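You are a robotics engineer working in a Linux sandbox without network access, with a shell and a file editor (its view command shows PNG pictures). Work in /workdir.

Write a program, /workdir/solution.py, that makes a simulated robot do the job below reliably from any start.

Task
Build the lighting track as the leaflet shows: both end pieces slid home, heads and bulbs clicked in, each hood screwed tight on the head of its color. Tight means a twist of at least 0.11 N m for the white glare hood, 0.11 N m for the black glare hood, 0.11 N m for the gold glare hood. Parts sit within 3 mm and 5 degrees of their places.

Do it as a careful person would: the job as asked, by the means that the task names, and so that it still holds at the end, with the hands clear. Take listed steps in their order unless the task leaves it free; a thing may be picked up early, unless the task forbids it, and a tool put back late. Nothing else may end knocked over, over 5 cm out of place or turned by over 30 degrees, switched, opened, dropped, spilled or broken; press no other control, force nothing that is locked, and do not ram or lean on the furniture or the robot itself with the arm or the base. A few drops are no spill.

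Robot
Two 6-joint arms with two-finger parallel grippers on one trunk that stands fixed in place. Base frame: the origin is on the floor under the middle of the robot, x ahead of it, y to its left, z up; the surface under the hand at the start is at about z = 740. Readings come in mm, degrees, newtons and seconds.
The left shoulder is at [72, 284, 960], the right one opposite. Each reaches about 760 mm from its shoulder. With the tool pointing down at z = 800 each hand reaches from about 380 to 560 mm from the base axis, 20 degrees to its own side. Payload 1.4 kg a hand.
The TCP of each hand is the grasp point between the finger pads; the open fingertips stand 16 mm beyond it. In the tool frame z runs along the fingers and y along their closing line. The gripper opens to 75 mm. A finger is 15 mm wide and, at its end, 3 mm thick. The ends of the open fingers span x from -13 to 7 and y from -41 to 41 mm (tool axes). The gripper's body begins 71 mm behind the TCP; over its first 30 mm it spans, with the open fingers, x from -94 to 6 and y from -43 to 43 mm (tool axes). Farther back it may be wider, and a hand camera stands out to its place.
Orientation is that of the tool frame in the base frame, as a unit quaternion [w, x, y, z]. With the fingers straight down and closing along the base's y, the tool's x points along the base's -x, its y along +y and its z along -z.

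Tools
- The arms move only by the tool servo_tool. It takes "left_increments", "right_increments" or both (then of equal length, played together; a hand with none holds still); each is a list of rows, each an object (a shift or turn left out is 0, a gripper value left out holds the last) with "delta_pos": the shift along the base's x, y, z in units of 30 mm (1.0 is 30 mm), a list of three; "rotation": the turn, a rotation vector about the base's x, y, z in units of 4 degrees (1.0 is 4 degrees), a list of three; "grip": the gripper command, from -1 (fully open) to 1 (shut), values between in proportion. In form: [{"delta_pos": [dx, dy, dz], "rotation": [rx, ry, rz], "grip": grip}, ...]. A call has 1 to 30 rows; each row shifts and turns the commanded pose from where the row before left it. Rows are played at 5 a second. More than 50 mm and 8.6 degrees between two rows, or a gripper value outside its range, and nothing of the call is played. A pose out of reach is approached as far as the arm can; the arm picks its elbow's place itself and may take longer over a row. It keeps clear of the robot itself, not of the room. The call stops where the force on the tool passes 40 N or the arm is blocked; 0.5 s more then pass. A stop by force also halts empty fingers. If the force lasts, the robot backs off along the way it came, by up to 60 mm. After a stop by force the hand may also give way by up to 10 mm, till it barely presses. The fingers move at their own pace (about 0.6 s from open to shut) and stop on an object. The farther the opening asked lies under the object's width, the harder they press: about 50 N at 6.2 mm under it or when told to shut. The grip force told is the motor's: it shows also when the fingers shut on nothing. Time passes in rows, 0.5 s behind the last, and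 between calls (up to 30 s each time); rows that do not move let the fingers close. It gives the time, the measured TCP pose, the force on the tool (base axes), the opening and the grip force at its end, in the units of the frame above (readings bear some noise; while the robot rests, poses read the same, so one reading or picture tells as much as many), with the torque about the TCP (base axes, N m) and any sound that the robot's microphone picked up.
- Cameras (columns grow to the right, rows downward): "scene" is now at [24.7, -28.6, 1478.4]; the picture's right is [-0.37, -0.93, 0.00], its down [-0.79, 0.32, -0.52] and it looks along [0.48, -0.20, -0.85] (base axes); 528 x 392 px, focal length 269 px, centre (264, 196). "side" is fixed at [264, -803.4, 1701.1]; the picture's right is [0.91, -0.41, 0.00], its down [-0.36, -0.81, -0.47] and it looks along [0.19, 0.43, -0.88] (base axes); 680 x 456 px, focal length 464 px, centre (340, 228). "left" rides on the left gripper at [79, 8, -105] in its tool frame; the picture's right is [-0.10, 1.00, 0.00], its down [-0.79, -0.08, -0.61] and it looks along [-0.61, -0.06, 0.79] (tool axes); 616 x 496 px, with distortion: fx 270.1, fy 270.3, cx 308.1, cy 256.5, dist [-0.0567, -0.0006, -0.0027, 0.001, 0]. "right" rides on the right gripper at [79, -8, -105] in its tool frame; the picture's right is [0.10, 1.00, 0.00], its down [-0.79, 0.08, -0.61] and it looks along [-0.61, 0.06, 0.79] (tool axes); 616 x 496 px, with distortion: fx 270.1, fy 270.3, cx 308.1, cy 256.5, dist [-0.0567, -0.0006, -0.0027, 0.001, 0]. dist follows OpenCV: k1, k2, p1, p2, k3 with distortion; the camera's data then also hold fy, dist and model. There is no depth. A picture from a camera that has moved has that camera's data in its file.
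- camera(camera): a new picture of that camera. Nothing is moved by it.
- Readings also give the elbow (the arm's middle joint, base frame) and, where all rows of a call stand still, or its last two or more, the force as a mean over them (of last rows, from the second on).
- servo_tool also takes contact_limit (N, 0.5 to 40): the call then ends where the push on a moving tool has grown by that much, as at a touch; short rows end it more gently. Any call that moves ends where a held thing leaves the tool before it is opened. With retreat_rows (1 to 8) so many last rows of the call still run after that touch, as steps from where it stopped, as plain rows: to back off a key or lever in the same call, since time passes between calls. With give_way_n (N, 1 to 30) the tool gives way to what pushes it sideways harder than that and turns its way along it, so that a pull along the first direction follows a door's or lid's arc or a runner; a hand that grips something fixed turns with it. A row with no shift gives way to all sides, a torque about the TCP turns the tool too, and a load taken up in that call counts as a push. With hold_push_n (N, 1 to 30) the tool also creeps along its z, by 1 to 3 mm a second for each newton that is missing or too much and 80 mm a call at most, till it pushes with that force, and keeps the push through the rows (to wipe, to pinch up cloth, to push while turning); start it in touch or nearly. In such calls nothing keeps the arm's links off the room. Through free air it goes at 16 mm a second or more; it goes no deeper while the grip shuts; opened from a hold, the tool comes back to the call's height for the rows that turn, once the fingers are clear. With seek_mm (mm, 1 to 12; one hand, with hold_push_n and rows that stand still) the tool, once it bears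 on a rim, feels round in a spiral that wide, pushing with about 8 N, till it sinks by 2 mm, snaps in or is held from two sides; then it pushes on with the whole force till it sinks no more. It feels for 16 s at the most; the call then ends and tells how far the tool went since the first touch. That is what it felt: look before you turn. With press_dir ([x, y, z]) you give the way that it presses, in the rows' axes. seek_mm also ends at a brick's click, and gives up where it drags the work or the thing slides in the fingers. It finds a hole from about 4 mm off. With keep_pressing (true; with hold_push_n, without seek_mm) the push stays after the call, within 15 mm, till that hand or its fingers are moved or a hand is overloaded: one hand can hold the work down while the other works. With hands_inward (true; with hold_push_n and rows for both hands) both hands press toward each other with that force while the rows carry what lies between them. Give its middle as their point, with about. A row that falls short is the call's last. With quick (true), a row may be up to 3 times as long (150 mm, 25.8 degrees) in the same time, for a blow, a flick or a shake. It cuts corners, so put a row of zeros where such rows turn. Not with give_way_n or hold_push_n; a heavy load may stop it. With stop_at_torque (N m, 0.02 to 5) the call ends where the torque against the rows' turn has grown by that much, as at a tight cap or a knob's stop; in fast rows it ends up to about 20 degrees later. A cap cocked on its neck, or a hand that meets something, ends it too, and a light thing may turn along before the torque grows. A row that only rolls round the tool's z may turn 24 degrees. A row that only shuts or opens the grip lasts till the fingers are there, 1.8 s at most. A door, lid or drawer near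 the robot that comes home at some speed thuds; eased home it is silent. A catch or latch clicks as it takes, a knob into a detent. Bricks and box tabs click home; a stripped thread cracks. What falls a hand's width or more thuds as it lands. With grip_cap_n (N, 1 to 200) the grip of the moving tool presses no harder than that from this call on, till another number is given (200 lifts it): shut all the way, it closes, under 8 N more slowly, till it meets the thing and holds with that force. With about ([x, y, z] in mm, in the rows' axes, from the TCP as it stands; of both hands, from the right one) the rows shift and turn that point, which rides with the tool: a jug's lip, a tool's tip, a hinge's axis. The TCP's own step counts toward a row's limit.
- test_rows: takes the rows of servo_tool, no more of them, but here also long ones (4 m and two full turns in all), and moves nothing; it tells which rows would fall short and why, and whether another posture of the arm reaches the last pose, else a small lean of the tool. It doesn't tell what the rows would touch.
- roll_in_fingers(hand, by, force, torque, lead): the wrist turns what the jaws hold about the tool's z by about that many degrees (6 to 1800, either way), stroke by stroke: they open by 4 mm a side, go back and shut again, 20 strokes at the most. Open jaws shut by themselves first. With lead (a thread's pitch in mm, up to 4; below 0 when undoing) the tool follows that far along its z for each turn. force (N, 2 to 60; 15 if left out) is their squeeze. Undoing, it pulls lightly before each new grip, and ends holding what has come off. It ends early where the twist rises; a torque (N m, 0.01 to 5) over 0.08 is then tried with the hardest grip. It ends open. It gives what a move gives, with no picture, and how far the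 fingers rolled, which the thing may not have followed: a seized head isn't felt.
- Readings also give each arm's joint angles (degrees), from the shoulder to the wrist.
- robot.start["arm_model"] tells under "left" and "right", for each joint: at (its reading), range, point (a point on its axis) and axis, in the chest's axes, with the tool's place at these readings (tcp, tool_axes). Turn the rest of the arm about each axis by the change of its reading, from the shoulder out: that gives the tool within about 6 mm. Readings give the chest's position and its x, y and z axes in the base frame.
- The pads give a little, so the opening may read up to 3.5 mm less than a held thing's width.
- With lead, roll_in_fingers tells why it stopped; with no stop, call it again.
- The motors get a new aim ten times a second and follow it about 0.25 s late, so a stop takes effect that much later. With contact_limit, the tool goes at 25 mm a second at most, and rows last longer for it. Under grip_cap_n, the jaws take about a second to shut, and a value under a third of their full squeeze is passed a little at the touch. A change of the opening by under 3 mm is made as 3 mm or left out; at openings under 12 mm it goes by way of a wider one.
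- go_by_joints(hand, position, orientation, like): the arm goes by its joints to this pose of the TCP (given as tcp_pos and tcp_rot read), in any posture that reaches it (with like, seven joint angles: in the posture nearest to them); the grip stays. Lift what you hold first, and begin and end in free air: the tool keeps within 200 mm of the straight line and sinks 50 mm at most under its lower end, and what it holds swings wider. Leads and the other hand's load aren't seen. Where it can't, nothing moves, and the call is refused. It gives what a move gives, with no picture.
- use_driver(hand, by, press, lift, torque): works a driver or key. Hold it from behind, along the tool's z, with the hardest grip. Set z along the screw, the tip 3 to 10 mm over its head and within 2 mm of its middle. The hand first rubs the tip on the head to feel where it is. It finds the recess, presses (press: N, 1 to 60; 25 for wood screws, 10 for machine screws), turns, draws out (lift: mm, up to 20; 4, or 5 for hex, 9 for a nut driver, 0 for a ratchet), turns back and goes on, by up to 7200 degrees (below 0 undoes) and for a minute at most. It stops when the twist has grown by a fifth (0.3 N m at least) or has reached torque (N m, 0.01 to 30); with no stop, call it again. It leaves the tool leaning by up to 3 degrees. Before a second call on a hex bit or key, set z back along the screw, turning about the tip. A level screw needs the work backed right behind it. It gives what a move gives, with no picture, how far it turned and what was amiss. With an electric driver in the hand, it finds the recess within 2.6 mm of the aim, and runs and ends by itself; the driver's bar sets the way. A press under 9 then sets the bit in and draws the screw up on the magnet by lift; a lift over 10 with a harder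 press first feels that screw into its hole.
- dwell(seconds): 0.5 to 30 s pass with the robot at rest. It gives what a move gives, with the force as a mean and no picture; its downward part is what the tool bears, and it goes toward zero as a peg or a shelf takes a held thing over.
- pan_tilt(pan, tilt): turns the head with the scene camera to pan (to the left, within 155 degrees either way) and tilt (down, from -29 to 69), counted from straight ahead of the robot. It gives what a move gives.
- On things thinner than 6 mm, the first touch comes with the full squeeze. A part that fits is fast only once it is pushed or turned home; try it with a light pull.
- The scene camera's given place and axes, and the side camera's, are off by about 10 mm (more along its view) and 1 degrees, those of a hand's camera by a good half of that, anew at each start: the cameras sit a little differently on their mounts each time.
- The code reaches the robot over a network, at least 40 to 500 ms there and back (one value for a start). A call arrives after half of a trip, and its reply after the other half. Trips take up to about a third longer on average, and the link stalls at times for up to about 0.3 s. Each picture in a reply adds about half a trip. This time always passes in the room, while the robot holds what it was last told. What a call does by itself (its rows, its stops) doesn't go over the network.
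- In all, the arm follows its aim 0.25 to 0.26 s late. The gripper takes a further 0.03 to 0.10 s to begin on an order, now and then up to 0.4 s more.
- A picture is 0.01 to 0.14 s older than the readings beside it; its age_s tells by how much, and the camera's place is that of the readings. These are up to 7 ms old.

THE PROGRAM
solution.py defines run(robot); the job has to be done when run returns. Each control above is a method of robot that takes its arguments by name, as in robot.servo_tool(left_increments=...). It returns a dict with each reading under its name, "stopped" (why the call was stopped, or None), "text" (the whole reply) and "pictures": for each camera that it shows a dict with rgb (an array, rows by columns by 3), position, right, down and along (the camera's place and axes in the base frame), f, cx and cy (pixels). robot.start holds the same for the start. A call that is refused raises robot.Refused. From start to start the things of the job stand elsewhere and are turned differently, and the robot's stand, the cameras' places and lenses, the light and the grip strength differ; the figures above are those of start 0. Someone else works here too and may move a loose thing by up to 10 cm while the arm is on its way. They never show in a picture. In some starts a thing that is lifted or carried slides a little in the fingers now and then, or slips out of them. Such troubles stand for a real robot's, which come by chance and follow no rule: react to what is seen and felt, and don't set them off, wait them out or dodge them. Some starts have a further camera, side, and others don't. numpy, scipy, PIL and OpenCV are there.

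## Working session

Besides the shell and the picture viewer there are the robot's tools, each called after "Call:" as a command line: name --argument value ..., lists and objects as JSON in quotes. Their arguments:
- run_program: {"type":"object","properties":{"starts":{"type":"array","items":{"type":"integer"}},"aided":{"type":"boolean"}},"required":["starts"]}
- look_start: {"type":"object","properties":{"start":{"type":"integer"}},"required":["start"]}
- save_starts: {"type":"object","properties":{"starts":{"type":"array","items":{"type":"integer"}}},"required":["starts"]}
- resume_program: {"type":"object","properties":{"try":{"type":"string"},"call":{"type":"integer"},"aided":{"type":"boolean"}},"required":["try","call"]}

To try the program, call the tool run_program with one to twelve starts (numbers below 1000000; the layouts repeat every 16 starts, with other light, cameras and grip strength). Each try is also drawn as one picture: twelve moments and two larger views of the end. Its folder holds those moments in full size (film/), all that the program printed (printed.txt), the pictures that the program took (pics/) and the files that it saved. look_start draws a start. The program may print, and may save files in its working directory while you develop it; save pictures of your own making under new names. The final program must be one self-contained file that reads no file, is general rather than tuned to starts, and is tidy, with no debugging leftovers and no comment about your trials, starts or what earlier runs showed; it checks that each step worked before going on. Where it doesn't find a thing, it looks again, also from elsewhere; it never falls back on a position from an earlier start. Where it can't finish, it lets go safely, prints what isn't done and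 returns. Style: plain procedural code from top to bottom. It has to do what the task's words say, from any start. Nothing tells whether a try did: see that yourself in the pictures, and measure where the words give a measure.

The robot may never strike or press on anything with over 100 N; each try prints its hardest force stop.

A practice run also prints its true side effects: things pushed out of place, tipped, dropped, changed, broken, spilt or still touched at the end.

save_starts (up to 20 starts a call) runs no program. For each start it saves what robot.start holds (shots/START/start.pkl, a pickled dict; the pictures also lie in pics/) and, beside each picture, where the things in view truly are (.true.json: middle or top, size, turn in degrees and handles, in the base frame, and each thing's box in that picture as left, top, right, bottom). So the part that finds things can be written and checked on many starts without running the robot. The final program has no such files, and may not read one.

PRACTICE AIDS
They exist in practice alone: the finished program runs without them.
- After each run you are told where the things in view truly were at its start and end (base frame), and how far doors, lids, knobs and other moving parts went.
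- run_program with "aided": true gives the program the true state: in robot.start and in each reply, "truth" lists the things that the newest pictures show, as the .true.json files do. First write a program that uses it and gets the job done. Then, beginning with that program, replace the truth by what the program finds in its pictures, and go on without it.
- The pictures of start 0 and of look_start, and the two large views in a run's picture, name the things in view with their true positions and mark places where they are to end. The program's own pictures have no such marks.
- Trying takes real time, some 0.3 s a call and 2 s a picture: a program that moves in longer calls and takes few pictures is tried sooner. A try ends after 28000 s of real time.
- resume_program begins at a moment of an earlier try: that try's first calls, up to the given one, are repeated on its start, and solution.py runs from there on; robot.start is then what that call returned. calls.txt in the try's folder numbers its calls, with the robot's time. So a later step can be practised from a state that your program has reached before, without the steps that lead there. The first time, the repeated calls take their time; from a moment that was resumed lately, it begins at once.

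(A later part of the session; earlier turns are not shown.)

```bash
cd /workdir; cat src/s1_geometry.py src/s2_shapes.py
```

```text
"""Builds the lighting track: both end pieces, three heads, three bulbs and three hoods.

Lengths are in mm and angles in degrees. Poses are 4x4 matrices, often stacked.
The work frame has the table top at z = TABLE and is tied to the track. Each arm is
calibrated against the track through its own camera before anything is touched.
"""
import cv2
import numpy as np
from scipy import fft
from scipy.optimize import least_squares
from scipy.spatial import ConvexHull
from scipy.spatial.transform import Rotation

TABLE = 740.0
HANDS = ('left', 'right')
SIDE = {'left': 1, 'right': -1}
COLOURS = ('white', 'black', 'gold')   # order of the heads from the left, as in the leaflet
RANDOM = np.random.default_rng(0)


# ---------------------------------------------------------------- poses

def shift(x, y, z):
    x, y, z = np.broadcast_arrays(x, y, z)
    T = np.zeros(x.shape + (4, 4)) + np.eye(4)
    T[..., :3, 3] = np.stack([x, y, z], -1)
    return T


def offset(v):
    return shift(*np.moveaxis(np.asarray(v, float), -1, 0))


def turn(axis, angle):
    a = np.radians(angle)
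    i, j = (axis + 1) % 3, (axis + 2) % 3
    T = np.zeros(np.shape(a) + (4, 4)) + np.eye(4)
    T[..., i, i] = T[..., j, j] = np.cos(a)
    T[..., j, i] = np.sin(a)
    T[..., i, j] = -np.sin(a)
    return T


def rx(angle):
    return turn(0, angle)


def ry(angle):
    return turn(1, angle)


def rz(angle):
    return turn(2, angle)


def pose(R, p):
    T = offset(p)
    T[..., :3, :3] = R
    return T


def place(T):
    return T[..., :3, 3]


def inverse(T):
    R = np.swapaxes(T[..., :3, :3], -1, -2)
    return pose(R, -(R @ place(T)[..., None])[..., 0])


def apply(T, points):
    points = np.asarray(points, float)
    if points.ndim == 1:
        return T[..., :3, :3] @ points + place(T)
    return points @ np.swapaxes(T[..., :3, :3], -1, -2) + place(T)[..., None, :]


def length(v):
    return np.linalg.norm(v, axis=-1)


def unit(v):
    v = np.asarray(v, float)
    return v / np.maximum(length(v), 1e-12)[..., None]


def nudged(T, step):
    """T shifted by step[:3] and turned about its own origin by the rotation vector step[3:]."""
    step = np.asarray(step, float)
    R = Rotation.from_rotvec(np.radians(step[..., 3:]).reshape(-1, 3)).as_matrix().reshape(step.shape[:-1] + (3, 3))
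    return pose(R @ T[..., :3, :3], place(T) + step[..., :3])


def between(A, B):
    """The step that nudges A onto B."""
    R = B[..., :3, :3] @ np.swapaxes(A[..., :3, :3], -1, -2)
    vector = Rotation.from_matrix(R.reshape(-1, 3, 3)).as_rotvec().reshape(R.shape[:-2] + (3,))
    return np.concatenate([place(B) - place(A), np.degrees(vector)], -1)


def angle_between(a, b):
    return np.degrees(np.arccos(np.clip((unit(a) * unit(b)).sum(-1), -1, 1)))


def grid(*axes):
    """All combinations of the given values, as one flat array for each axis."""
    return [a.ravel() for a in np.meshgrid(*axes, indexing='ij')]


DOWN = ry(180)   # fingers straight down, closing along y


# ---------------------------------------------------------------- arm kinematics

JOINT_LOW = np.array([-148, -88, 20, -88, 2, -118.0])
JOINT_HIGH = np.array([173, 118, 175, 88, 178, 118.0])
WRIST_TO_TOOL = shift(-44, 0, -166.3) @ DOWN
SAG = np.array([0, 0.04, 0.1, 0.3, 1.0, 3.0])   # usual give of the joints, degrees per N m


def shoulder(hand):
    return np.array([60, 300 * SIDE[hand], 960.0])


def arm_frames(hand, q):
    """The frames of the six joints and of the tool."""
    s, q = SIDE[hand], np.moveaxis(q, -1, 0)
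    frames = [offset(shoulder(hand)) @ rz(-s * q[0])]
    for link in (shift(20, 0, 0) @ ry(q[1]), shift(0, 0, 264) @ ry(q[2] - 90), shift(245, 0, 60) @ ry(q[3] - 90),
                 shift(0, 0, -74) @ rx(s * (q[4] - 90)), rz(s * q[5]), WRIST_TO_TOOL):
        frames.append(frames[-1] @ link)
    return frames


def nominal_tool(hand, q):
    return arm_frames(hand, q)[-1]


def nominal_joints(hand, T):
    """Joint angles for a tool pose; a pose out of reach gives an elbow angle below its range."""
    s, W = SIDE[hand], T @ inverse(WRIST_TO_TOOL)
    w = place(W) - shoulder(hand)
    swing = np.degrees(np.arctan2(w[..., 1], w[..., 0]))
    M = rz(-swing) @ W
    pitch = np.arctan2(M[..., 0, 2], M[..., 2, 2])
    out = np.hypot(w[..., 0], w[..., 1]) - 20 + 74 * np.sin(pitch)
    up = w[..., 2] + 74 * np.cos(pitch)
    forearm = np.hypot(245, 60)
    bend = np.arccos(np.clip((out ** 2 + up ** 2 - 264 ** 2 - forearm ** 2) / (2 * 264 * forearm), -1, 1))
    upper = np.degrees(np.arctan2(out, up) - np.arctan2(forearm * np.sin(bend), 264 + forearm * np.cos(bend)))
    elbow = np.degrees(bend + np.arctan2(60, 245))
    return np.stack([-s * swing, upper, elbow, np.degrees(pitch) + 180 - upper - elbow,
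                     90 + s * np.degrees(np.arcsin(np.clip(-M[..., 1, 2], -1, 1))),
                     s * np.degrees(np.arctan2(M[..., 1, 0], M[..., 1, 1]))], -1)


def gravity_torques(hand, q):
    frames = arm_frames(hand, q)
    p = [place(f) for f in frames]
    masses = [(1.3, (p[1] + p[2]) / 2, 1), (1.0, (p[2] + p[3]) / 2, 2), (0.45, (p[3] + p[4]) / 2, 3),
              (0.4, p[4], 4), (0.7, apply(frames[6], [-38, 0, -95]), 5)]
    torques = []
    for j, (axis, sign) in enumerate([(2, 0), (1, 1), (1, 1), (1, 1), (0, SIDE[hand]), (2, SIDE[hand])]):
        moment = sum(9.81e-3 * kg * (centre - p[j]) for kg, centre, last in masses if last >= j)
        torques.append(sign * (moment[..., 0] * frames[j][..., 1, axis] - moment[..., 1] * frames[j][..., 0, axis]))
    return np.stack(torques, -1)


# An arm's errors: its base (0:6), its joints' zeros (6:12), their give (12:18) and its camera's mount (18:24).

def arm_base(hand, errors):
    T = offset(shoulder(hand))
    return nudged(T, errors[..., :6]) @ inverse(T)


def true_tool(hand, q, errors):
    bent = q + errors[..., 6:12] + (SAG + errors[..., 12:18]) * gravity_torques(hand, q)
    return arm_base(hand, errors) @ nominal_tool(hand, bent)


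def true_joints(hand, T, errors):
    """The joint readings at which the tool truly stands at T."""
    bent = nominal_joints(hand, inverse(arm_base(hand, errors)) @ T)
    q = bent - errors[6:12]
    q = q - (SAG + errors[12:18]) * gravity_torques(hand, q)
    q[..., 2] = np.where(bent[..., 2] < JOINT_LOW[2], 0, q[..., 2])
    return q


def camera_mount(hand, errors):
    s = SIDE[hand]
    axes = [[-0.0975 * s, -0.7885, -0.6073], [0.9952, -0.0772 * s, -0.0595 * s], [0, -0.6102, 0.7922]]
    return nudged(pose(Rotation.from_matrix(axes).as_matrix(), [78.9, 8 * s, -104.5]), errors[..., 18:24])


def joint_margin(q):
    return np.minimum(q - JOINT_LOW, JOINT_HIGH - q).min(-1)


def jacobian(hand, q):
    """How the tool shifts (mm) and turns (degrees) for each degree of each joint; a column for each joint."""
    return between(nominal_tool(hand, q), nominal_tool(hand, q + 0.01 * np.eye(6))).T / 0.01


def joint_torques(hand, q, force, torque=(0, 0, 0)):
    """The joints' torques (N m) that make the tool bear on something with this force (N) and torque (N m)."""
    return np.r_[np.degrees(force) / 1000, torque] @ jacobian(hand, q)


# ---------------------------------------------------------------- shapes
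# A model is a list of convex solids and flat marks. Each row of its edges holds a point,
# the edge's direction, the normals of the two faces that meet there, and their rounding.

EDGE_STEP = 3.0
UP = (0, 0, 1.0)


def line_edge(a, b, n1, n2, rounding=0.0, step=EDGE_STEP):
    a, b = np.asarray(a, float), np.asarray(b, float)
    count = max(2, int(length(b - a) / step))
    t = (np.arange(count)[:, None] + 0.5) / count
    return np.hstack([a + t * (b - a), np.tile(np.r_[unit(b - a), n1, n2, rounding], (count, 1))])


def ring_edge(r, z, n1, n2, x=0.0):
    a = np.linspace(0, 2 * np.pi, max(8, int(2 * np.pi * r / EDGE_STEP)), endpoint=False)
    c, s, one = np.cos(a), np.sin(a), np.ones(len(a))
    return np.c_[x + r * c, r * s, z * one, -s, c, 0 * one,
                 n1[0] * c, n1[0] * s, n1[1] * one, n2[0] * c, n2[0] * s, n2[1] * one, 0 * one]


def box(x0, x1, y0, y1, z0, z1, tone, rounding=0.0, step=EDGE_STEP):
    ends = np.array([[x0, y0, z0], [x1, y1, z1]], float)
    core = ends + [[rounding], [-rounding]]
    edges = []
    for k, u, v in zip(*grid((0, 1, 2), (0, 1), (0, 1))):
        i, j = (k + 1) % 3, (k + 2) % 3
        line = core.copy()
        line[:, i], line[:, j] = core[u, i], core[v, j]
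        edges.append(line_edge(*line, np.eye(3)[i] * (2 * u - 1), np.eye(3)[j] * (2 * v - 1), rounding, step))
    planes = np.c_[np.vstack([-np.eye(3), np.eye(3)]), np.r_[-ends[0], ends[1]] - 0.4 * rounding]
    return dict(edges=np.vstack(edges), hull=np.stack(grid(*ends.T), -1), planes=planes, cones=[], tone=tone)


def lathe(profile, tone):
    """A convex solid turned about z; the profile lists (radius, z) from the bottom up."""
    p = np.array(profile, float)
    d = np.diff(p, axis=0)
    normals = np.vstack([[0, -1], unit(np.c_[d[:, 1], -d[:, 0]]), [0, 1]])
    a = np.arange(16) * np.pi / 8
    c, s = np.cos(a), np.sin(a)
    planes = [np.c_[n[0] * c, n[0] * s, n[1] + 0 * c, 0.98 * n[0] * r + n[1] * z + 0 * c]
              for (r, z), n in zip(p, normals[1:-1])]
    return dict(edges=np.vstack([ring_edge(r, z, normals[i], normals[i + 1]) for i, (r, z) in enumerate(p)]),
                hull=np.vstack([np.c_[r * c, r * s, z + 0 * c] for r, z in p]),
                planes=np.vstack(planes + [[0, 0, -1, -p[0, 1]], [0, 0, 1, p[-1, 1]]]),
                cones=[np.r_[p[i], p[i + 1], normals[i + 1]] for i in range(len(d))], tone=tone)


def wedge(corners, tone='black'):
    return dict(edges=np.zeros((0, 13)), hull=np.array(corners, float), cones=[], tone=tone,
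                planes=np.unique(ConvexHull(corners).equations.round(6), axis=0) * [1, 1, 1, -1])


def slot_mark(x, y, half_x, half_y, z, tone):
    c = [(x + i * half_x, y + j * half_y, z) for i, j in ((-1, -1), (1, -1), (1, 1), (-1, 1))]
    return dict(edges=np.vstack([line_edge(c[i - 1], c[i], UP, UP) for i in range(4)]), facing=1, tone=tone)


def disc_mark(r, z, tone, x=0.0, facing=1):
    return dict(edges=ring_edge(r, z, (0, facing), (0, facing), x), facing=facing, tone=tone)


def model(solids, marks=()):
    hull = np.vstack([s['hull'] for s in solids])
    return dict(solids=solids, marks=marks, hull=hull, radius=length(hull).max(),
                edges=np.vstack([s['edges'] for s in [*solids, *marks]]),
                cones=np.array([c for s in solids for c in s['cones']]).reshape(-1, 6),
                planes=np.vstack([s['planes'] for s in solids]),
                first=np.cumsum([0] + [len(s['planes']) for s in solids[:-1]]))


TRACK_TOP, BOARD_TOP, TRACK_HALF, SLOT_PITCH = 32.0, 12.0, 190.0, 110.0


def make_model(kind, colour='white'):
    if kind == 'track':
        return model([box(-37.5, 37.5, -280, 280, 0, BOARD_TOP, 'wood', step=6),
                      box(-18, 18, -TRACK_HALF, TRACK_HALF, BOARD_TOP, TRACK_TOP, 'white', step=6)],
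                     [slot_mark(0, k * SLOT_PITCH, 6.9, 25.3, TRACK_TOP, 'black') for k in (-1, 0, 1)])
    if kind == 'head block':
        return model([box(-140, 140, -30, 30, -11, 11, 'wood', step=6)],
                     [slot_mark(95 * k, 0, 26.35, 7.25, 11, 'any') for k in (-1, 0, 1)])
    if kind == 'bulb block':
        return model([box(-105, 105, -27.5, 27.5, -11, 11, 'wood', step=6)],
                     [disc_mark(10.4, 11, 'any', 80 * k) for k in (-1, 0, 1)])
    if kind == 'leaflet':
        stand = [(x, y, z) for x in (-208, 208) for y, z in ((-146, -3), (146, -3), (-63, -173))]
        return model([box(-210, 210, -148, 148, -2, 0, 'white', step=8), wedge(stand, 'white')])
    if kind == 'feed':
        return model([box(-36, 20.2, -18, 18, -13, 13, 'white', 1.5), box(20.2, 36, -14.25, 14.25, -8.3, 2.6, 'white')],
                     [disc_mark(8.9, 13, 'any', -16.1), disc_mark(3, 13.3, 'any', 8.1)])
    if kind == 'cap':
        return model([box(-3.1, 19, -18, 18, -13, 13, 'white', 1.5), box(-19, -3.1, -14.25, 14.25, -8.3, 2.6, 'white')])
    if kind == 'head':
        return model([box(-25, 25, -5.85, 5.85, -44.5, -34, 'black'), box(-31, 31, -16.1, 16.1, -34, -13.6, colour, 2),
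                      lathe([(7, -13.6), (7, 3.9)], colour), lathe([(24.8, 3.9), (29, 7.9), (29, 36.1)], colour),
                      lathe([(24.9, 36.1), (24.9, 44.5)], colour)], [disc_mark(22.8, 44.5, colour)])
    if kind == 'bulb':
        return model([lathe([(9.1, -25.5), (9.1, -11.3)], 'white'), lathe([(9.5, -11.3), (25, 10.6), (25, 25)], 'white')],
                     [disc_mark(22.5, 25, 'white'), disc_mark(6.9, 25.3, 'gold')])
    return model([lathe([(29, -23), (29, 23)], colour)], [disc_mark(22.2, 23, 'any'), disc_mark(25, -23, 'any', facing=-1)])


def gripper_model(width):
    """The fingers and the gripper's body, in the tool frame."""
    solids = [box(-94, 9, -width / 2 - 28, width / 2 + 28, -200, -56, 'black', step=200)]
    tip = [(6.6, 0, 16), (6.6, 2.6, 16), (-5, 0, 16), (-5, 2.6, 16)]
    knee = [(6.6, 0, -13), (6.6, 7.8, -13), (-29, 0, -13), (-29, 7.8, -13)]
    root = [(7, 0, -57), (7, 26, -57), (-70, 0, -57), (-70, 26, -57)]
    for s in (1, -1):
        solids += [wedge((np.array(c) + [0, width / 2, 0]) * [1, s, 1]) for c in (tip + knee, knee + root)]
    return model(solids)


def gap(shape, points):
    """How far points (in the model's frame) lie outside the model; never more than the true distance."""
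    beyond = points.astype(np.float32) @ shape['planes'][:, :3].T.astype(np.float32) - shape['planes'][:, 3].astype(np.float32)
    return np.maximum.reduceat(beyond, shape['first'], axis=-1).min(-1)


def hidden(shape, eye, points, grow=0.0):
    """Which points the model hides from the eye, all in the model's frame."""
    distance, normals = length(points - eye), shape['planes'][:, :3]
    slope = unit(points - eye) @ normals.T
    slope[abs(slope) < 1e-9] = 1e-9
    t = (shape['planes'][:, 3] + grow - normals @ eye) / slope
    enter = np.maximum.reduceat(np.where(slope < 0, t, 0), shape['first'], axis=1)
    leave = np.minimum.reduceat(np.where(slope > 0, t, 1e9), shape['first'], axis=1)
    return (enter + 1 < np.minimum(leave, distance[:, None])).any(1)


def outline(shape, eye):
    """Points and directions of the edges and contours that face the eye, in the model's frame."""
    e = shape['edges']
    n1, n2, ray = e[:, 6:9], e[:, 9:12], unit(eye - e[:, :3])
    a, b = (n1 * ray).sum(1), (n2 * ray).sum(1)
    out = unit(np.where(((a > 0) != (b > 0))[:, None], n1 * abs(b)[:, None] + n2 * abs(a)[:, None], n1 + n2))
    rows = [np.c_[e[:, :3] + out * e[:, 12:], e[:, 3:6]][np.maximum(a, b) > 0.08]]
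    for r0, z0, r1, z1, nr, nz in shape['cones']:
        cosine = (r0 - nz * (eye[2] - z0) / nr) / max(np.hypot(eye[0], eye[1]), 1e-6)
        if abs(cosine) < 0.97:
            for bearing in np.arctan2(eye[1], eye[0]) + np.array([1, -1]) * np.arccos(cosine):
                u = np.array([np.cos(bearing), np.sin(bearing), 0])
                rows.append(line_edge(r0 * u + [0, 0, z0], r1 * u + [0, 0, z1], UP, UP)[:, :6])
    rows = np.vstack(rows)
    return rows[:, :3], rows[:, 3:]
```

```bash
cd /workdir; cat src/s3_vision.py src/s4_calibration.py
```

```text
# ---------------------------------------------------------------- pictures
# A thing is a dict with its name, kind, colour, model and pose T (None while it is not found).

THINGS = {}
TABLE_COLOUR = {}   # for each camera
TONES = ('white', 'black', 'gold', 'wood', 'table')


def known_things(*left_out):
    return [t for t in THINGS.values() if t['T'] is not None and not any(t is o for o in left_out)]


def project(view, points):
    """Pixels and depths of points."""
    X = (np.asarray(points, float) - place(view['T'])) @ view['T'][:3, :3]
    return view['centre'] + view['f'] * X[..., :2] / np.maximum(X[..., 2:], 1), X[..., 2]


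def ray(view, pixels):
    xy = (np.asarray(pixels, float) - view['centre']) / view['f']
    return unit(np.concatenate([xy, np.ones(xy.shape[:-1] + (1,))], -1) @ view['T'][:3, :3].T)


def on_level(view, pixels, z):
    r = ray(view, pixels)
    return place(view['T']) + r * ((z - view['T'][2, 3]) / np.minimum(r[..., 2], -0.01))[..., None]


def sample(image, pixels):
    h, w = image.shape[:2]
    u = np.clip(np.round(pixels), 0, [w - 1, h - 1]).astype(int)
    return image[u[..., 1], u[..., 0]]


def in_sight(view, points):
    pixels, depth = project(view, points)
    return (depth > 20) & sample(view['clear'], pixels)


def ramp(x, low, high):
    return np.clip(2 * (x - low) / (high - low) - 1, -1, 1)


def sort_tones(view):
    """How well each pixel suits each tone, from -100 to 100; colours count against the table's."""
    image = cv2.GaussianBlur(view['rgb'].astype(np.float32), (0, 0), 0.9) + 3
    colour = np.log(np.dstack([image[..., 0] / image[..., 1], image[..., 1] / image[..., 2], image.mean(2)]))
    if view['camera'] not in TABLE_COLOUR:
        spots = np.stack(grid(np.arange(220, 800, 8), np.arange(-700, 700, 8), TABLE), -1)
        seen = sample(colour, project(view, spots[in_sight(view, spots)])[0])
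        ruddy = seen[:, 0] - seen[:, 1]
        TABLE_COLOUR[view['camera']] = np.median(seen[ruddy > np.percentile(ruddy, 85) - 0.12], 0).astype(np.float32)
    red, yellow, light = np.moveaxis(colour - TABLE_COLOUR[view['camera']], -1, 0)
    plain = ramp(yellow, 0.2, 0.13)
    grey = np.minimum(ramp(red, -0.08, -0.16), plain)
    tones = [np.minimum(grey, ramp(light, -0.8, -0.3)),
             np.maximum(np.minimum(grey, ramp(light, 0, -0.4)), np.minimum(ramp(light, -0.9, -1.4), ramp(yellow, 0.5, 0.3))),
             ramp(yellow, 0.42, 0.62),
             np.minimum(ramp(yellow, 0.09, 0.16), ramp(yellow, 0.65, 0.5)),
             np.minimum(np.minimum(-grey, plain), ramp(light, -1.4, -0.9))]
    view['tones'] = {name: (100 * t).astype(np.int8) for name, t in zip(TONES, tones)}


def make_view(picture, camera):
    """A picture without lens distortion, with the camera's pose as the robot gives it."""
    rgb, f = np.ascontiguousarray(picture['rgb']), picture['f']
    centre = np.array([picture['cx'], picture['cy']]) - 0.5
    inside = np.ones(rgb.shape[:2], np.uint8)
    if picture.get('dist') is not None:
        lens = np.array([[f, 0, centre[0]], [0, picture['fy'], centre[1]], [0, 0, 1]])
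        centre = centre + [30, 25]
        straight = np.array([[f, 0, centre[0]], [0, f, centre[1]], [0, 0, 1]])
        maps = cv2.initUndistortRectifyMap(lens, np.array(picture['dist'], float), None, straight,
                                           (rgb.shape[1] + 60, rgb.shape[0] + 50), cv2.CV_32FC1)
        rgb = cv2.remap(rgb, *maps, cv2.INTER_CUBIC, borderMode=cv2.BORDER_REPLICATE)
        inside = cv2.remap(inside, *maps, cv2.INTER_NEAREST)
    inside = cv2.erode(inside, np.ones((7, 7), np.uint8), borderValue=0) > 0
    axes = Rotation.from_matrix(np.c_[picture['right'], picture['down'], picture['along']]).as_matrix()
    return dict(camera=camera, rgb=rgb, f=f, centre=centre, inside=inside, clear=inside, T=pose(axes, picture['position']))


def polygon(view, corners):
    """The picture of a convex body, cut off close to the camera; None if it lies behind."""
    pixels, depth = project(view, corners)
    depth = depth - 12
    if depth.min() > 0:
        return pixels
    if depth.max() <= 0:
        return None
    i, j = grid(np.nonzero(depth > 0)[0], np.nonzero(depth <= 0)[0])
    cuts = corners[i] + (corners[j] - corners[i]) * (depth[i] / (depth[i] - depth[j]))[:, None]
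    return project(view, np.vstack([corners[depth > 0], cuts]))[0]


def paint(canvas, view, shape, T, inks, origin=0.0, scale=1.0):
    """Paints a model's solids from back to front, each tone with its ink."""
    eye = (place(view['T']) - place(T)) @ T[:3, :3]
    solids = sorted(shape['solids'], key=lambda s: -abs((s['hull'][0, 2] + s['hull'][-1, 2]) / 2 - eye[2]))
    patches = [(s['hull'], s['tone']) for s in solids]
    patches += [(m['edges'][:, :3], m['tone']) for m in shape['marks'] if m['facing'] * (eye[2] - m['edges'][0, 2]) > 0]
    for corners, tone in patches:
        pixels = polygon(view, apply(T, corners))
        if pixels is not None:
            points = np.round(((pixels - origin + 0.5) * scale - 0.5) * 16).astype(np.int32)
            cv2.fillConvexPoly(canvas, cv2.convexHull(points), inks[tone], cv2.LINE_8, 4)


def mask_gripper(view):
    covered = np.zeros(view['inside'].shape, np.uint8)
    paint(covered, view, gripper_model(view['width']), view['tool'], {'black': 1})
    view['clear'] = view['inside'] & (cv2.dilate(covered, np.ones((7, 7), np.uint8)) == 0)


def evidence(view, others):
    """For each tone, how far each pixel speaks for a thing of that tone that is not one of the others."""
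    explained = np.zeros(view['clear'].shape, bool)
    for tone in TONES[:4]:
        inks = {t: int(t in (tone, 'any') or (t, tone) == ('white', 'black')) for t in (*TONES, 'any')}
        covered = np.zeros(explained.shape, np.uint8)
        for other in others:
            if any(inks[s['tone']] for s in other['model']['solids']):
                paint(covered, view, other['model'], other['T'], inks)
        explained |= (cv2.dilate(covered, np.ones((5, 5), np.uint8)) > 0) & (view['tones'][tone] > -30)
    return {tone: np.where(explained, np.float32(-0.15), view['tones'][tone] * np.float32(0.01)) * view['clear']
            for tone in TONES[:4]}


def match(view, maps, shape, poses, reach, detail=45):
    """Swings each pose about the camera by up to reach pixels to suit the picture; gives them best first, with scores."""
    tones = sorted({s['tone'] for s in [*shape['solids'], *shape['marks']]} - {'any'})
    inks = {t: tuple(float(t == name) for name in tones) for t in (*tones, 'any')}
    size = np.array(view['clear'].shape[::-1])
    pixels = project(view, apply(poses, shape['hull']))[0].reshape(-1, 2)
    low, high = np.clip(pixels.min(0) - 1, -reach, size), np.clip(pixels.max(0) + 1, 0, size + reach)
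    step = max(1, int(round((high - low).max() / detail)))
    slide, low = int(np.ceil(reach / step)), np.floor(low).astype(int)
    cells = np.maximum(np.ceil((high - low) / step).astype(int), 2)
    move = np.float32([[1, 0, slide * step - low[0]], [0, 1, slide * step - low[1]]])
    field = np.dstack([cv2.resize(cv2.warpAffine(maps[t], move, tuple((cells + 2 * slide) * step), flags=cv2.INTER_NEAREST),
                                  tuple(cells + 2 * slide), interpolation=cv2.INTER_AREA) for t in tones])
    found, scores = [], []
    for T in poses:
        canvas = np.zeros((2 * cells[1], 2 * cells[0], len(tones)), np.float32)
        paint(canvas, view, shape, T, inks, low, 2 / step)
        table = cv2.matchTemplate(field, cv2.resize(canvas, tuple(cells), interpolation=cv2.INTER_AREA), cv2.TM_CCORR)
        _, score, _, where = cv2.minMaxLoc(table)
        middle = (low + high) / 2
        target = middle + (np.array(where) - slide) * step
        eye = offset(place(view['T']))
        swing = np.degrees(np.cross(ray(view, middle), ray(view, target)))
        found.append(nudged(eye, np.r_[0, 0, 0, swing]) @ inverse(eye) @ T)
        scores.append(score * step ** 2)
    order = np.argsort(scores)[::-1]
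    return np.array(found)[order], np.array(scores)[order]


def edge_points(view, points, directions):
    """Pixels and picture normals of edge points; those seen end-on are left out."""
    pixels, depth = project(view, points)
    along = project(view, points + 0.5 * directions)[0] - pixels
    keep = length(along) * depth / view['f'] > 0.12
    return dict(X=points[keep], pixels=pixels[keep], depth=depth[keep], normal=unit(along[keep])[:, ::-1] * [1, -1])


def visible_edges(view, shape, T, others):
    eye = apply(inverse(T), place(view['T']))
    points, directions = outline(shape, eye)
    X = apply(T, points)
    keep = np.nonzero(in_sight(view, X))[0]
    if len(keep):
        keep = keep[~hidden(shape, eye, points[keep])]
    for other in others:
        back = inverse(other['T'])
        sight = place(other['T']) - place(view['T'])
        aside = length(np.cross(sight, unit(place(T) - place(view['T']))))
        if len(keep) and aside < other['model']['radius'] + shape['radius']:
            keep = keep[~hidden(other['model'], apply(back, place(view['T'])), apply(back, X[keep]), 0.3)]
    return edge_points(view, X[keep], directions[keep] @ T[:3, :3].T)


def search_edges(view, edges, reach):
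    """For each edge point, the way in pixels to the likeliest edge across it, and that edge's weight."""
    if 'smooth' not in view:
        view['smooth'] = cv2.GaussianBlur(view['rgb'].astype(np.float32), (0, 0), 0.7)
    steps = np.arange(-np.ceil(reach) - 2, np.ceil(reach) + 2.1, 0.5)
    normal = edges['normal']
    profile = 0
    for aside in (-1.3, 0, 1.3):
        line = (edges['pixels'] + aside * normal[:, ::-1] * [-1, 1])[:, None] + steps[:, None] * normal[:, None]
        profile = profile + cv2.remap(view['smooth'], line.astype(np.float32), None, cv2.INTER_LINEAR,
                                      borderMode=cv2.BORDER_REPLICATE) / 3
    slope = length(profile[:, 2:] - profile[:, :-2])
    steps, middle = steps[2:-2], slope[:, 1:-1]
    strength = middle * np.clip(np.sqrt(90 / (profile[:, 2:-2].mean(2) + 10)), 0.8, 1.6)
    peak = (middle >= slope[:, :-2]) & (middle > slope[:, 2:]) & (strength > 3.5)
    score = peak * np.minimum(strength, 25) ** 0.7 * np.exp(-0.5 * (steps / (0.6 * reach)) ** 2)
    i, j = np.arange(len(score)), score.argmax(1)
    a, b, c = slope[i, j], slope[i, j + 1], slope[i, j + 2]
    weight = (score[i, j] > 0) * np.clip(strength[i, j] / 14, 0, 1) ** 2
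    return np.where(weight > 0, steps[j] + 0.25 * (a - c) / np.minimum(a - 2 * b + c, -1e-6), 0), weight


def edge_equations(view, edges, reach, origin):
    """Normal equations for a nudge about origin that lays the edges on the picture's, and how many lie on it now."""
    if not len(edges['X']):
        return np.zeros((6, 6)), np.zeros(6), np.zeros(2)
    miss, weight = search_edges(view, edges, reach)
    hits = np.array([(np.sqrt(weight) * (abs(miss) < np.maximum(0.9, 0.8 * view['f'] / edges['depth']))).sum(), len(miss)])
    weight = weight / (1 + (miss / (0.25 * reach + 0.1)) ** 2) ** 2 * np.minimum(1, view['f'] / edges['depth'])
    xy, normal = (edges['pixels'] - view['centre']) / view['f'], edges['normal']
    pull = (np.c_[normal, -(normal * xy).sum(1)] * (view['f'] / edges['depth'])[:, None]) @ view['T'][:3, :3].T
    J = np.c_[pull, np.radians(np.cross(edges['X'] - origin, pull))]
    return J.T @ (J * weight[:, None]), J.T @ (weight * miss), hits


def fit_edges(view, shape, T, prior, stiffness, others, reaches=(6, 4, 3, 2, 2)):
    """Lays the model's edges on the picture, held towards the prior pose with the given 6x6 stiffness."""
    for reach in reaches:
        H, b, hits = edge_equations(view, visible_edges(view, shape, T, others), reach, place(T))
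        T = nudged(T, np.linalg.solve(H + stiffness, b - stiffness @ between(prior, T)))
    return dict(T=T, info=H, support=hits[0] / max(hits[1], 1), count=hits[1])


def fit_jointly(views, shape, T, stiffness, others, reaches=(7, 5, 3, 2, 2)):
    """Like fit_edges for several views, each of which may see the thing a little off, as its camera's pose is."""
    slack, prior, local = spring(1.5, 1.5, 1.5, 0.4, 0.4, 0.4), T, [T] * len(views)
    for reach in reaches:
        terms = [edge_equations(v, visible_edges(v, shape, L, others), reach, place(L)) for v, L in zip(views, local)]
        H, b, hits = (np.array(column) for column in zip(*terms))
        b = b[..., None] + H @ between(T, np.array(local))[..., None]
        give = np.linalg.inv(H + slack)
        info = (slack @ give @ H).sum(0)
        step = np.linalg.solve(info + stiffness, (slack @ give @ b).sum(0)[:, 0] - stiffness @ between(prior, T))
        local = nudged(T, (give @ (b + slack @ step[:, None]))[..., 0])
        T = nudged(T, step)
    return dict(T=T, info=info, local=local, support=hits[:, 0].sum() / max(hits[:, 1].sum(), 1), count=hits[:, 1].sum())


def spring(*spreads):
    """Stiffness for given spreads: three in mm, then three in degrees."""
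    return np.diag(1 / np.square(spreads, dtype=float))


def agreement(view, maps, shape, T):
    """The summed evidence under the model's picture, and the number of pixels that tell."""
    inks = {t: i + 1 for i, t in enumerate(TONES[:4])}
    canvas = np.zeros(view['clear'].shape, np.uint8)
    paint(canvas, view, shape, T, {**inks, 'any': 0})
    values = np.concatenate([maps[t][canvas == inks[t]] for t in inks])
    return np.array([values.sum(), (abs(values) > 0.2).sum(), len(values)])


# ---------------------------------------------------------------- calibration

ERROR_SPREAD = np.r_[20, 20, 10, 1.5, 1.5, 2, [3.0] * 6, 0.4 * SAG + 1e-3, [5.0] * 3, [0.35] * 3]
ARM = {h: dict(errors=np.zeros(24), covariance=np.diag(ERROR_SPREAD ** 2), sightings=[], fingers=None) for h in HANDS}
FINGER_EDGES = ([(6.5, 2.93, 13), (6.45, 7.45, -12), (6.6, 10.09, -19), (6.75, 23.6, -52)],
                [(-6.5, 0.1, 13), (-19.3, 0.1, -2), (-47.6, 2.06, -33)])


def true_camera(hand, q, errors):
    return true_tool(hand, q, errors) @ camera_mount(hand, errors)


def pose_view(view):
    """Gives a hand's view the pose that the arm's calibration tells."""
    hand = view['camera']
    view['tool'] = true_tool(hand, view['q'], ARM[hand]['errors'])
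    view['T'] = view['tool'] @ camera_mount(hand, ARM[hand]['errors'])
    mask_gripper(view)


def fit_fingers(view):
    """Finds where the camera sits on the hand from the outline of the open fingers."""
    hand = view['camera']
    lines = [(line_edge(a, b, UP, UP, step=2), s, s * (1 - 2 * k)) for k, edge in enumerate(FINGER_EDGES)
             for a, b in zip(edge, edge[1:]) for s in (1, -1)]
    points = np.vstack([(e[:, :3] + [0, view['width'] / 2, 0]) * [1, s, 1] for e, s, _ in lines])
    directions = np.vstack([e[:, 3:6] * [1, s, 1] * outward for e, s, outward in lines])
    nominal = camera_mount(hand, np.zeros(24))
    local = {**view, 'T': nominal}
    red = cv2.GaussianBlur(np.log(view['rgb'][..., 0] + np.float32(10)), (0, 0), 1.4)
    rise = np.dstack([cv2.Sobel(red, -1, 1, 0), cv2.Sobel(red, -1, 0, 1)]) / 8
    edges = edge_points(local, points[::2], directions[::2])
    moves = np.stack(grid(*[np.arange(-14, 14.1, 1.0)] * 3), -1)
    contrast = (sample(rise, project(local, edges['X'] - moves[:, None])[0]) * edges['normal']).sum(-1)
    local['T'] = offset(moves[np.clip(contrast, 0, 0.08).mean(1).argmax()]) @ nominal
    stiffness = spring(*ERROR_SPREAD[18:])
    for reach in (4, 3, 2, 2, 1.5):
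        H, b, hits = edge_equations(local, edge_points(local, points, directions), reach, place(local['T']))
        local['T'] = nudged(local['T'], np.linalg.solve(H + stiffness, -b - stiffness @ between(nominal, local['T'])))
    best = ARM[hand]['fingers']
    if hits[0] / hits[1] > (best['support'] if best else 0.5):
        ARM[hand]['fingers'] = dict(support=hits[0] / hits[1], step=between(nominal, local['T']),
                                    weight=whitener(H, [0.25] * 3 + [0.05] * 3))


def whitener(info, floor):
    """Weights for a pose measured with the given information, and never better than the floor."""
    covariance = np.linalg.inv(info + 1e-6 * np.eye(6)) + np.diag(np.square(floor))
    return np.linalg.inv(np.linalg.cholesky(covariance))


def solve_arm(hand):
    arm, track = ARM[hand], THINGS['track']['T']

    def misfit(errors):
        terms = [errors / ERROR_SPREAD]
        if arm['fingers']:
            terms.append(arm['fingers']['weight'] @ (errors[18:] - arm['fingers']['step']))
        if arm['sightings']:
            q, camera, seen, weight = (np.array(column) for column in zip(*arm['sightings']))
            expected = camera @ inverse(true_camera(hand, q, errors)) @ track
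            terms.append((weight @ between(seen, expected)[..., None]).ravel())
        return np.concatenate(terms)

    result = least_squares(misfit, arm['errors'], x_scale=ERROR_SPREAD, loss='soft_l1', f_scale=3)
    arm['errors'], arm['covariance'] = result.x, np.linalg.inv(result.jac.T @ result.jac)


def camera_spread(hand, q):
    """Covariance of the camera's pose at the joint angles q, as the calibration stands."""
    arm = ARM[hand]
    moved = true_camera(hand, q[..., None, :], arm['errors'] + np.diag(ERROR_SPREAD) * 0.01)
    J = between(true_camera(hand, q, arm['errors'])[..., None, :, :], moved) / (0.01 * ERROR_SPREAD[:, None])
    return np.swapaxes(J, -1, -2) @ arm['covariance'] @ J + np.diag([0.5] * 3 + [0.02] * 3)


def sight_track(view):
    """Finds the track in a hand's view and adds that to the arm's calibration."""
    hand, track = view['camera'], THINGS['track']
    spread = camera_spread(hand, view['q'])
    cameras = nudged(view['T'], RANDOM.multivariate_normal(np.zeros(6), 1.5 * spread, 60))
    poses = view['T'] @ inverse(cameras) @ track['T']
    middles = project(view, place(poses))[0]
    reach = min(3 * middles.std(0).max() + 4, 70)
    maps = evidence(view, [])
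    for shrink in (0.5, 0.25, 0.12):
        best = match(view, maps, track['model'], poses, reach, detail=110)[0][:4]
        cameras = nudged(view['T'], RANDOM.multivariate_normal(np.zeros(6), shrink ** 2 * spread, (12, 4)))
        poses, reach = np.concatenate([best, (view['T'] @ inverse(cameras) @ best).reshape(-1, 4, 4)]), reach * 0.5 + 2
    fits = [fit_edges(view, track['model'], T, T, spring(15, 15, 15, 3, 3, 3), [], (8, 6, 4, 3, 2, 2)) for T in best]
    fit = max(fits, key=lambda f: f['support'])
    if fit['support'] > 0.5 and fit['count'] > 120:
        ARM[hand]['sightings'].append((view['q'], view['T'], fit['T'], whitener(0.3 * fit['info'], [0.7] * 3 + [0.1] * 3)))
        solve_arm(hand)
        pose_view(view)
        return True
    return False


def find_track(view):
    """Finds the track on its board in the head camera's picture."""
    track = THINGS['track']
    x, y = np.meshgrid(np.arange(150, 900, 5.0), np.arange(-900, 900, 5.0))
    pixels = project(view, np.dstack([x, y, 0 * x + TABLE + 20]))[0].astype(np.float32)
    maps = evidence(view, [])
    above = np.dstack([cv2.remap(m, pixels, None, cv2.INTER_LINEAR)
                       for m in (maps['wood'], np.maximum(maps['white'], maps['black']), view['tones']['table'] * np.float32(0.01))])
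    candidates = []
    for yaw in range(-45, 46, 3):
        u, v = np.meshgrid(np.arange(-300, 301, 5.0), np.arange(-300, 301, 5.0))
        local = abs(apply(rz(-yaw), np.dstack([u, v, 0 * u])))
        rail, board, margin = ((local[..., 0] < a) & (local[..., 1] < b) for a, b in ((18, TRACK_HALF), (37.5, 280), (52, 295)))
        kernel = np.dstack([board & ~rail, 2 * rail, margin & ~board]).astype(np.float32)
        score = sum(cv2.filter2D(above[..., k], -1, kernel[..., k], borderType=cv2.BORDER_CONSTANT) for k in range(3))
        i = np.unravel_index(score.argmax(), score.shape)
        candidates.append((score[i] / kernel.sum(), x[i], y[i], yaw))
    score, x, y, yaw = max(candidates)
    if score < 0.25:
        return False
    T = shift(x, y, TABLE) @ rz(yaw)
    track['T'] = fit_edges(view, track['model'], T, T, spring(8, 8, 0.01, 0.01, 0.01, 2), [], (2, 2, 1.5))['T']
    return True
```

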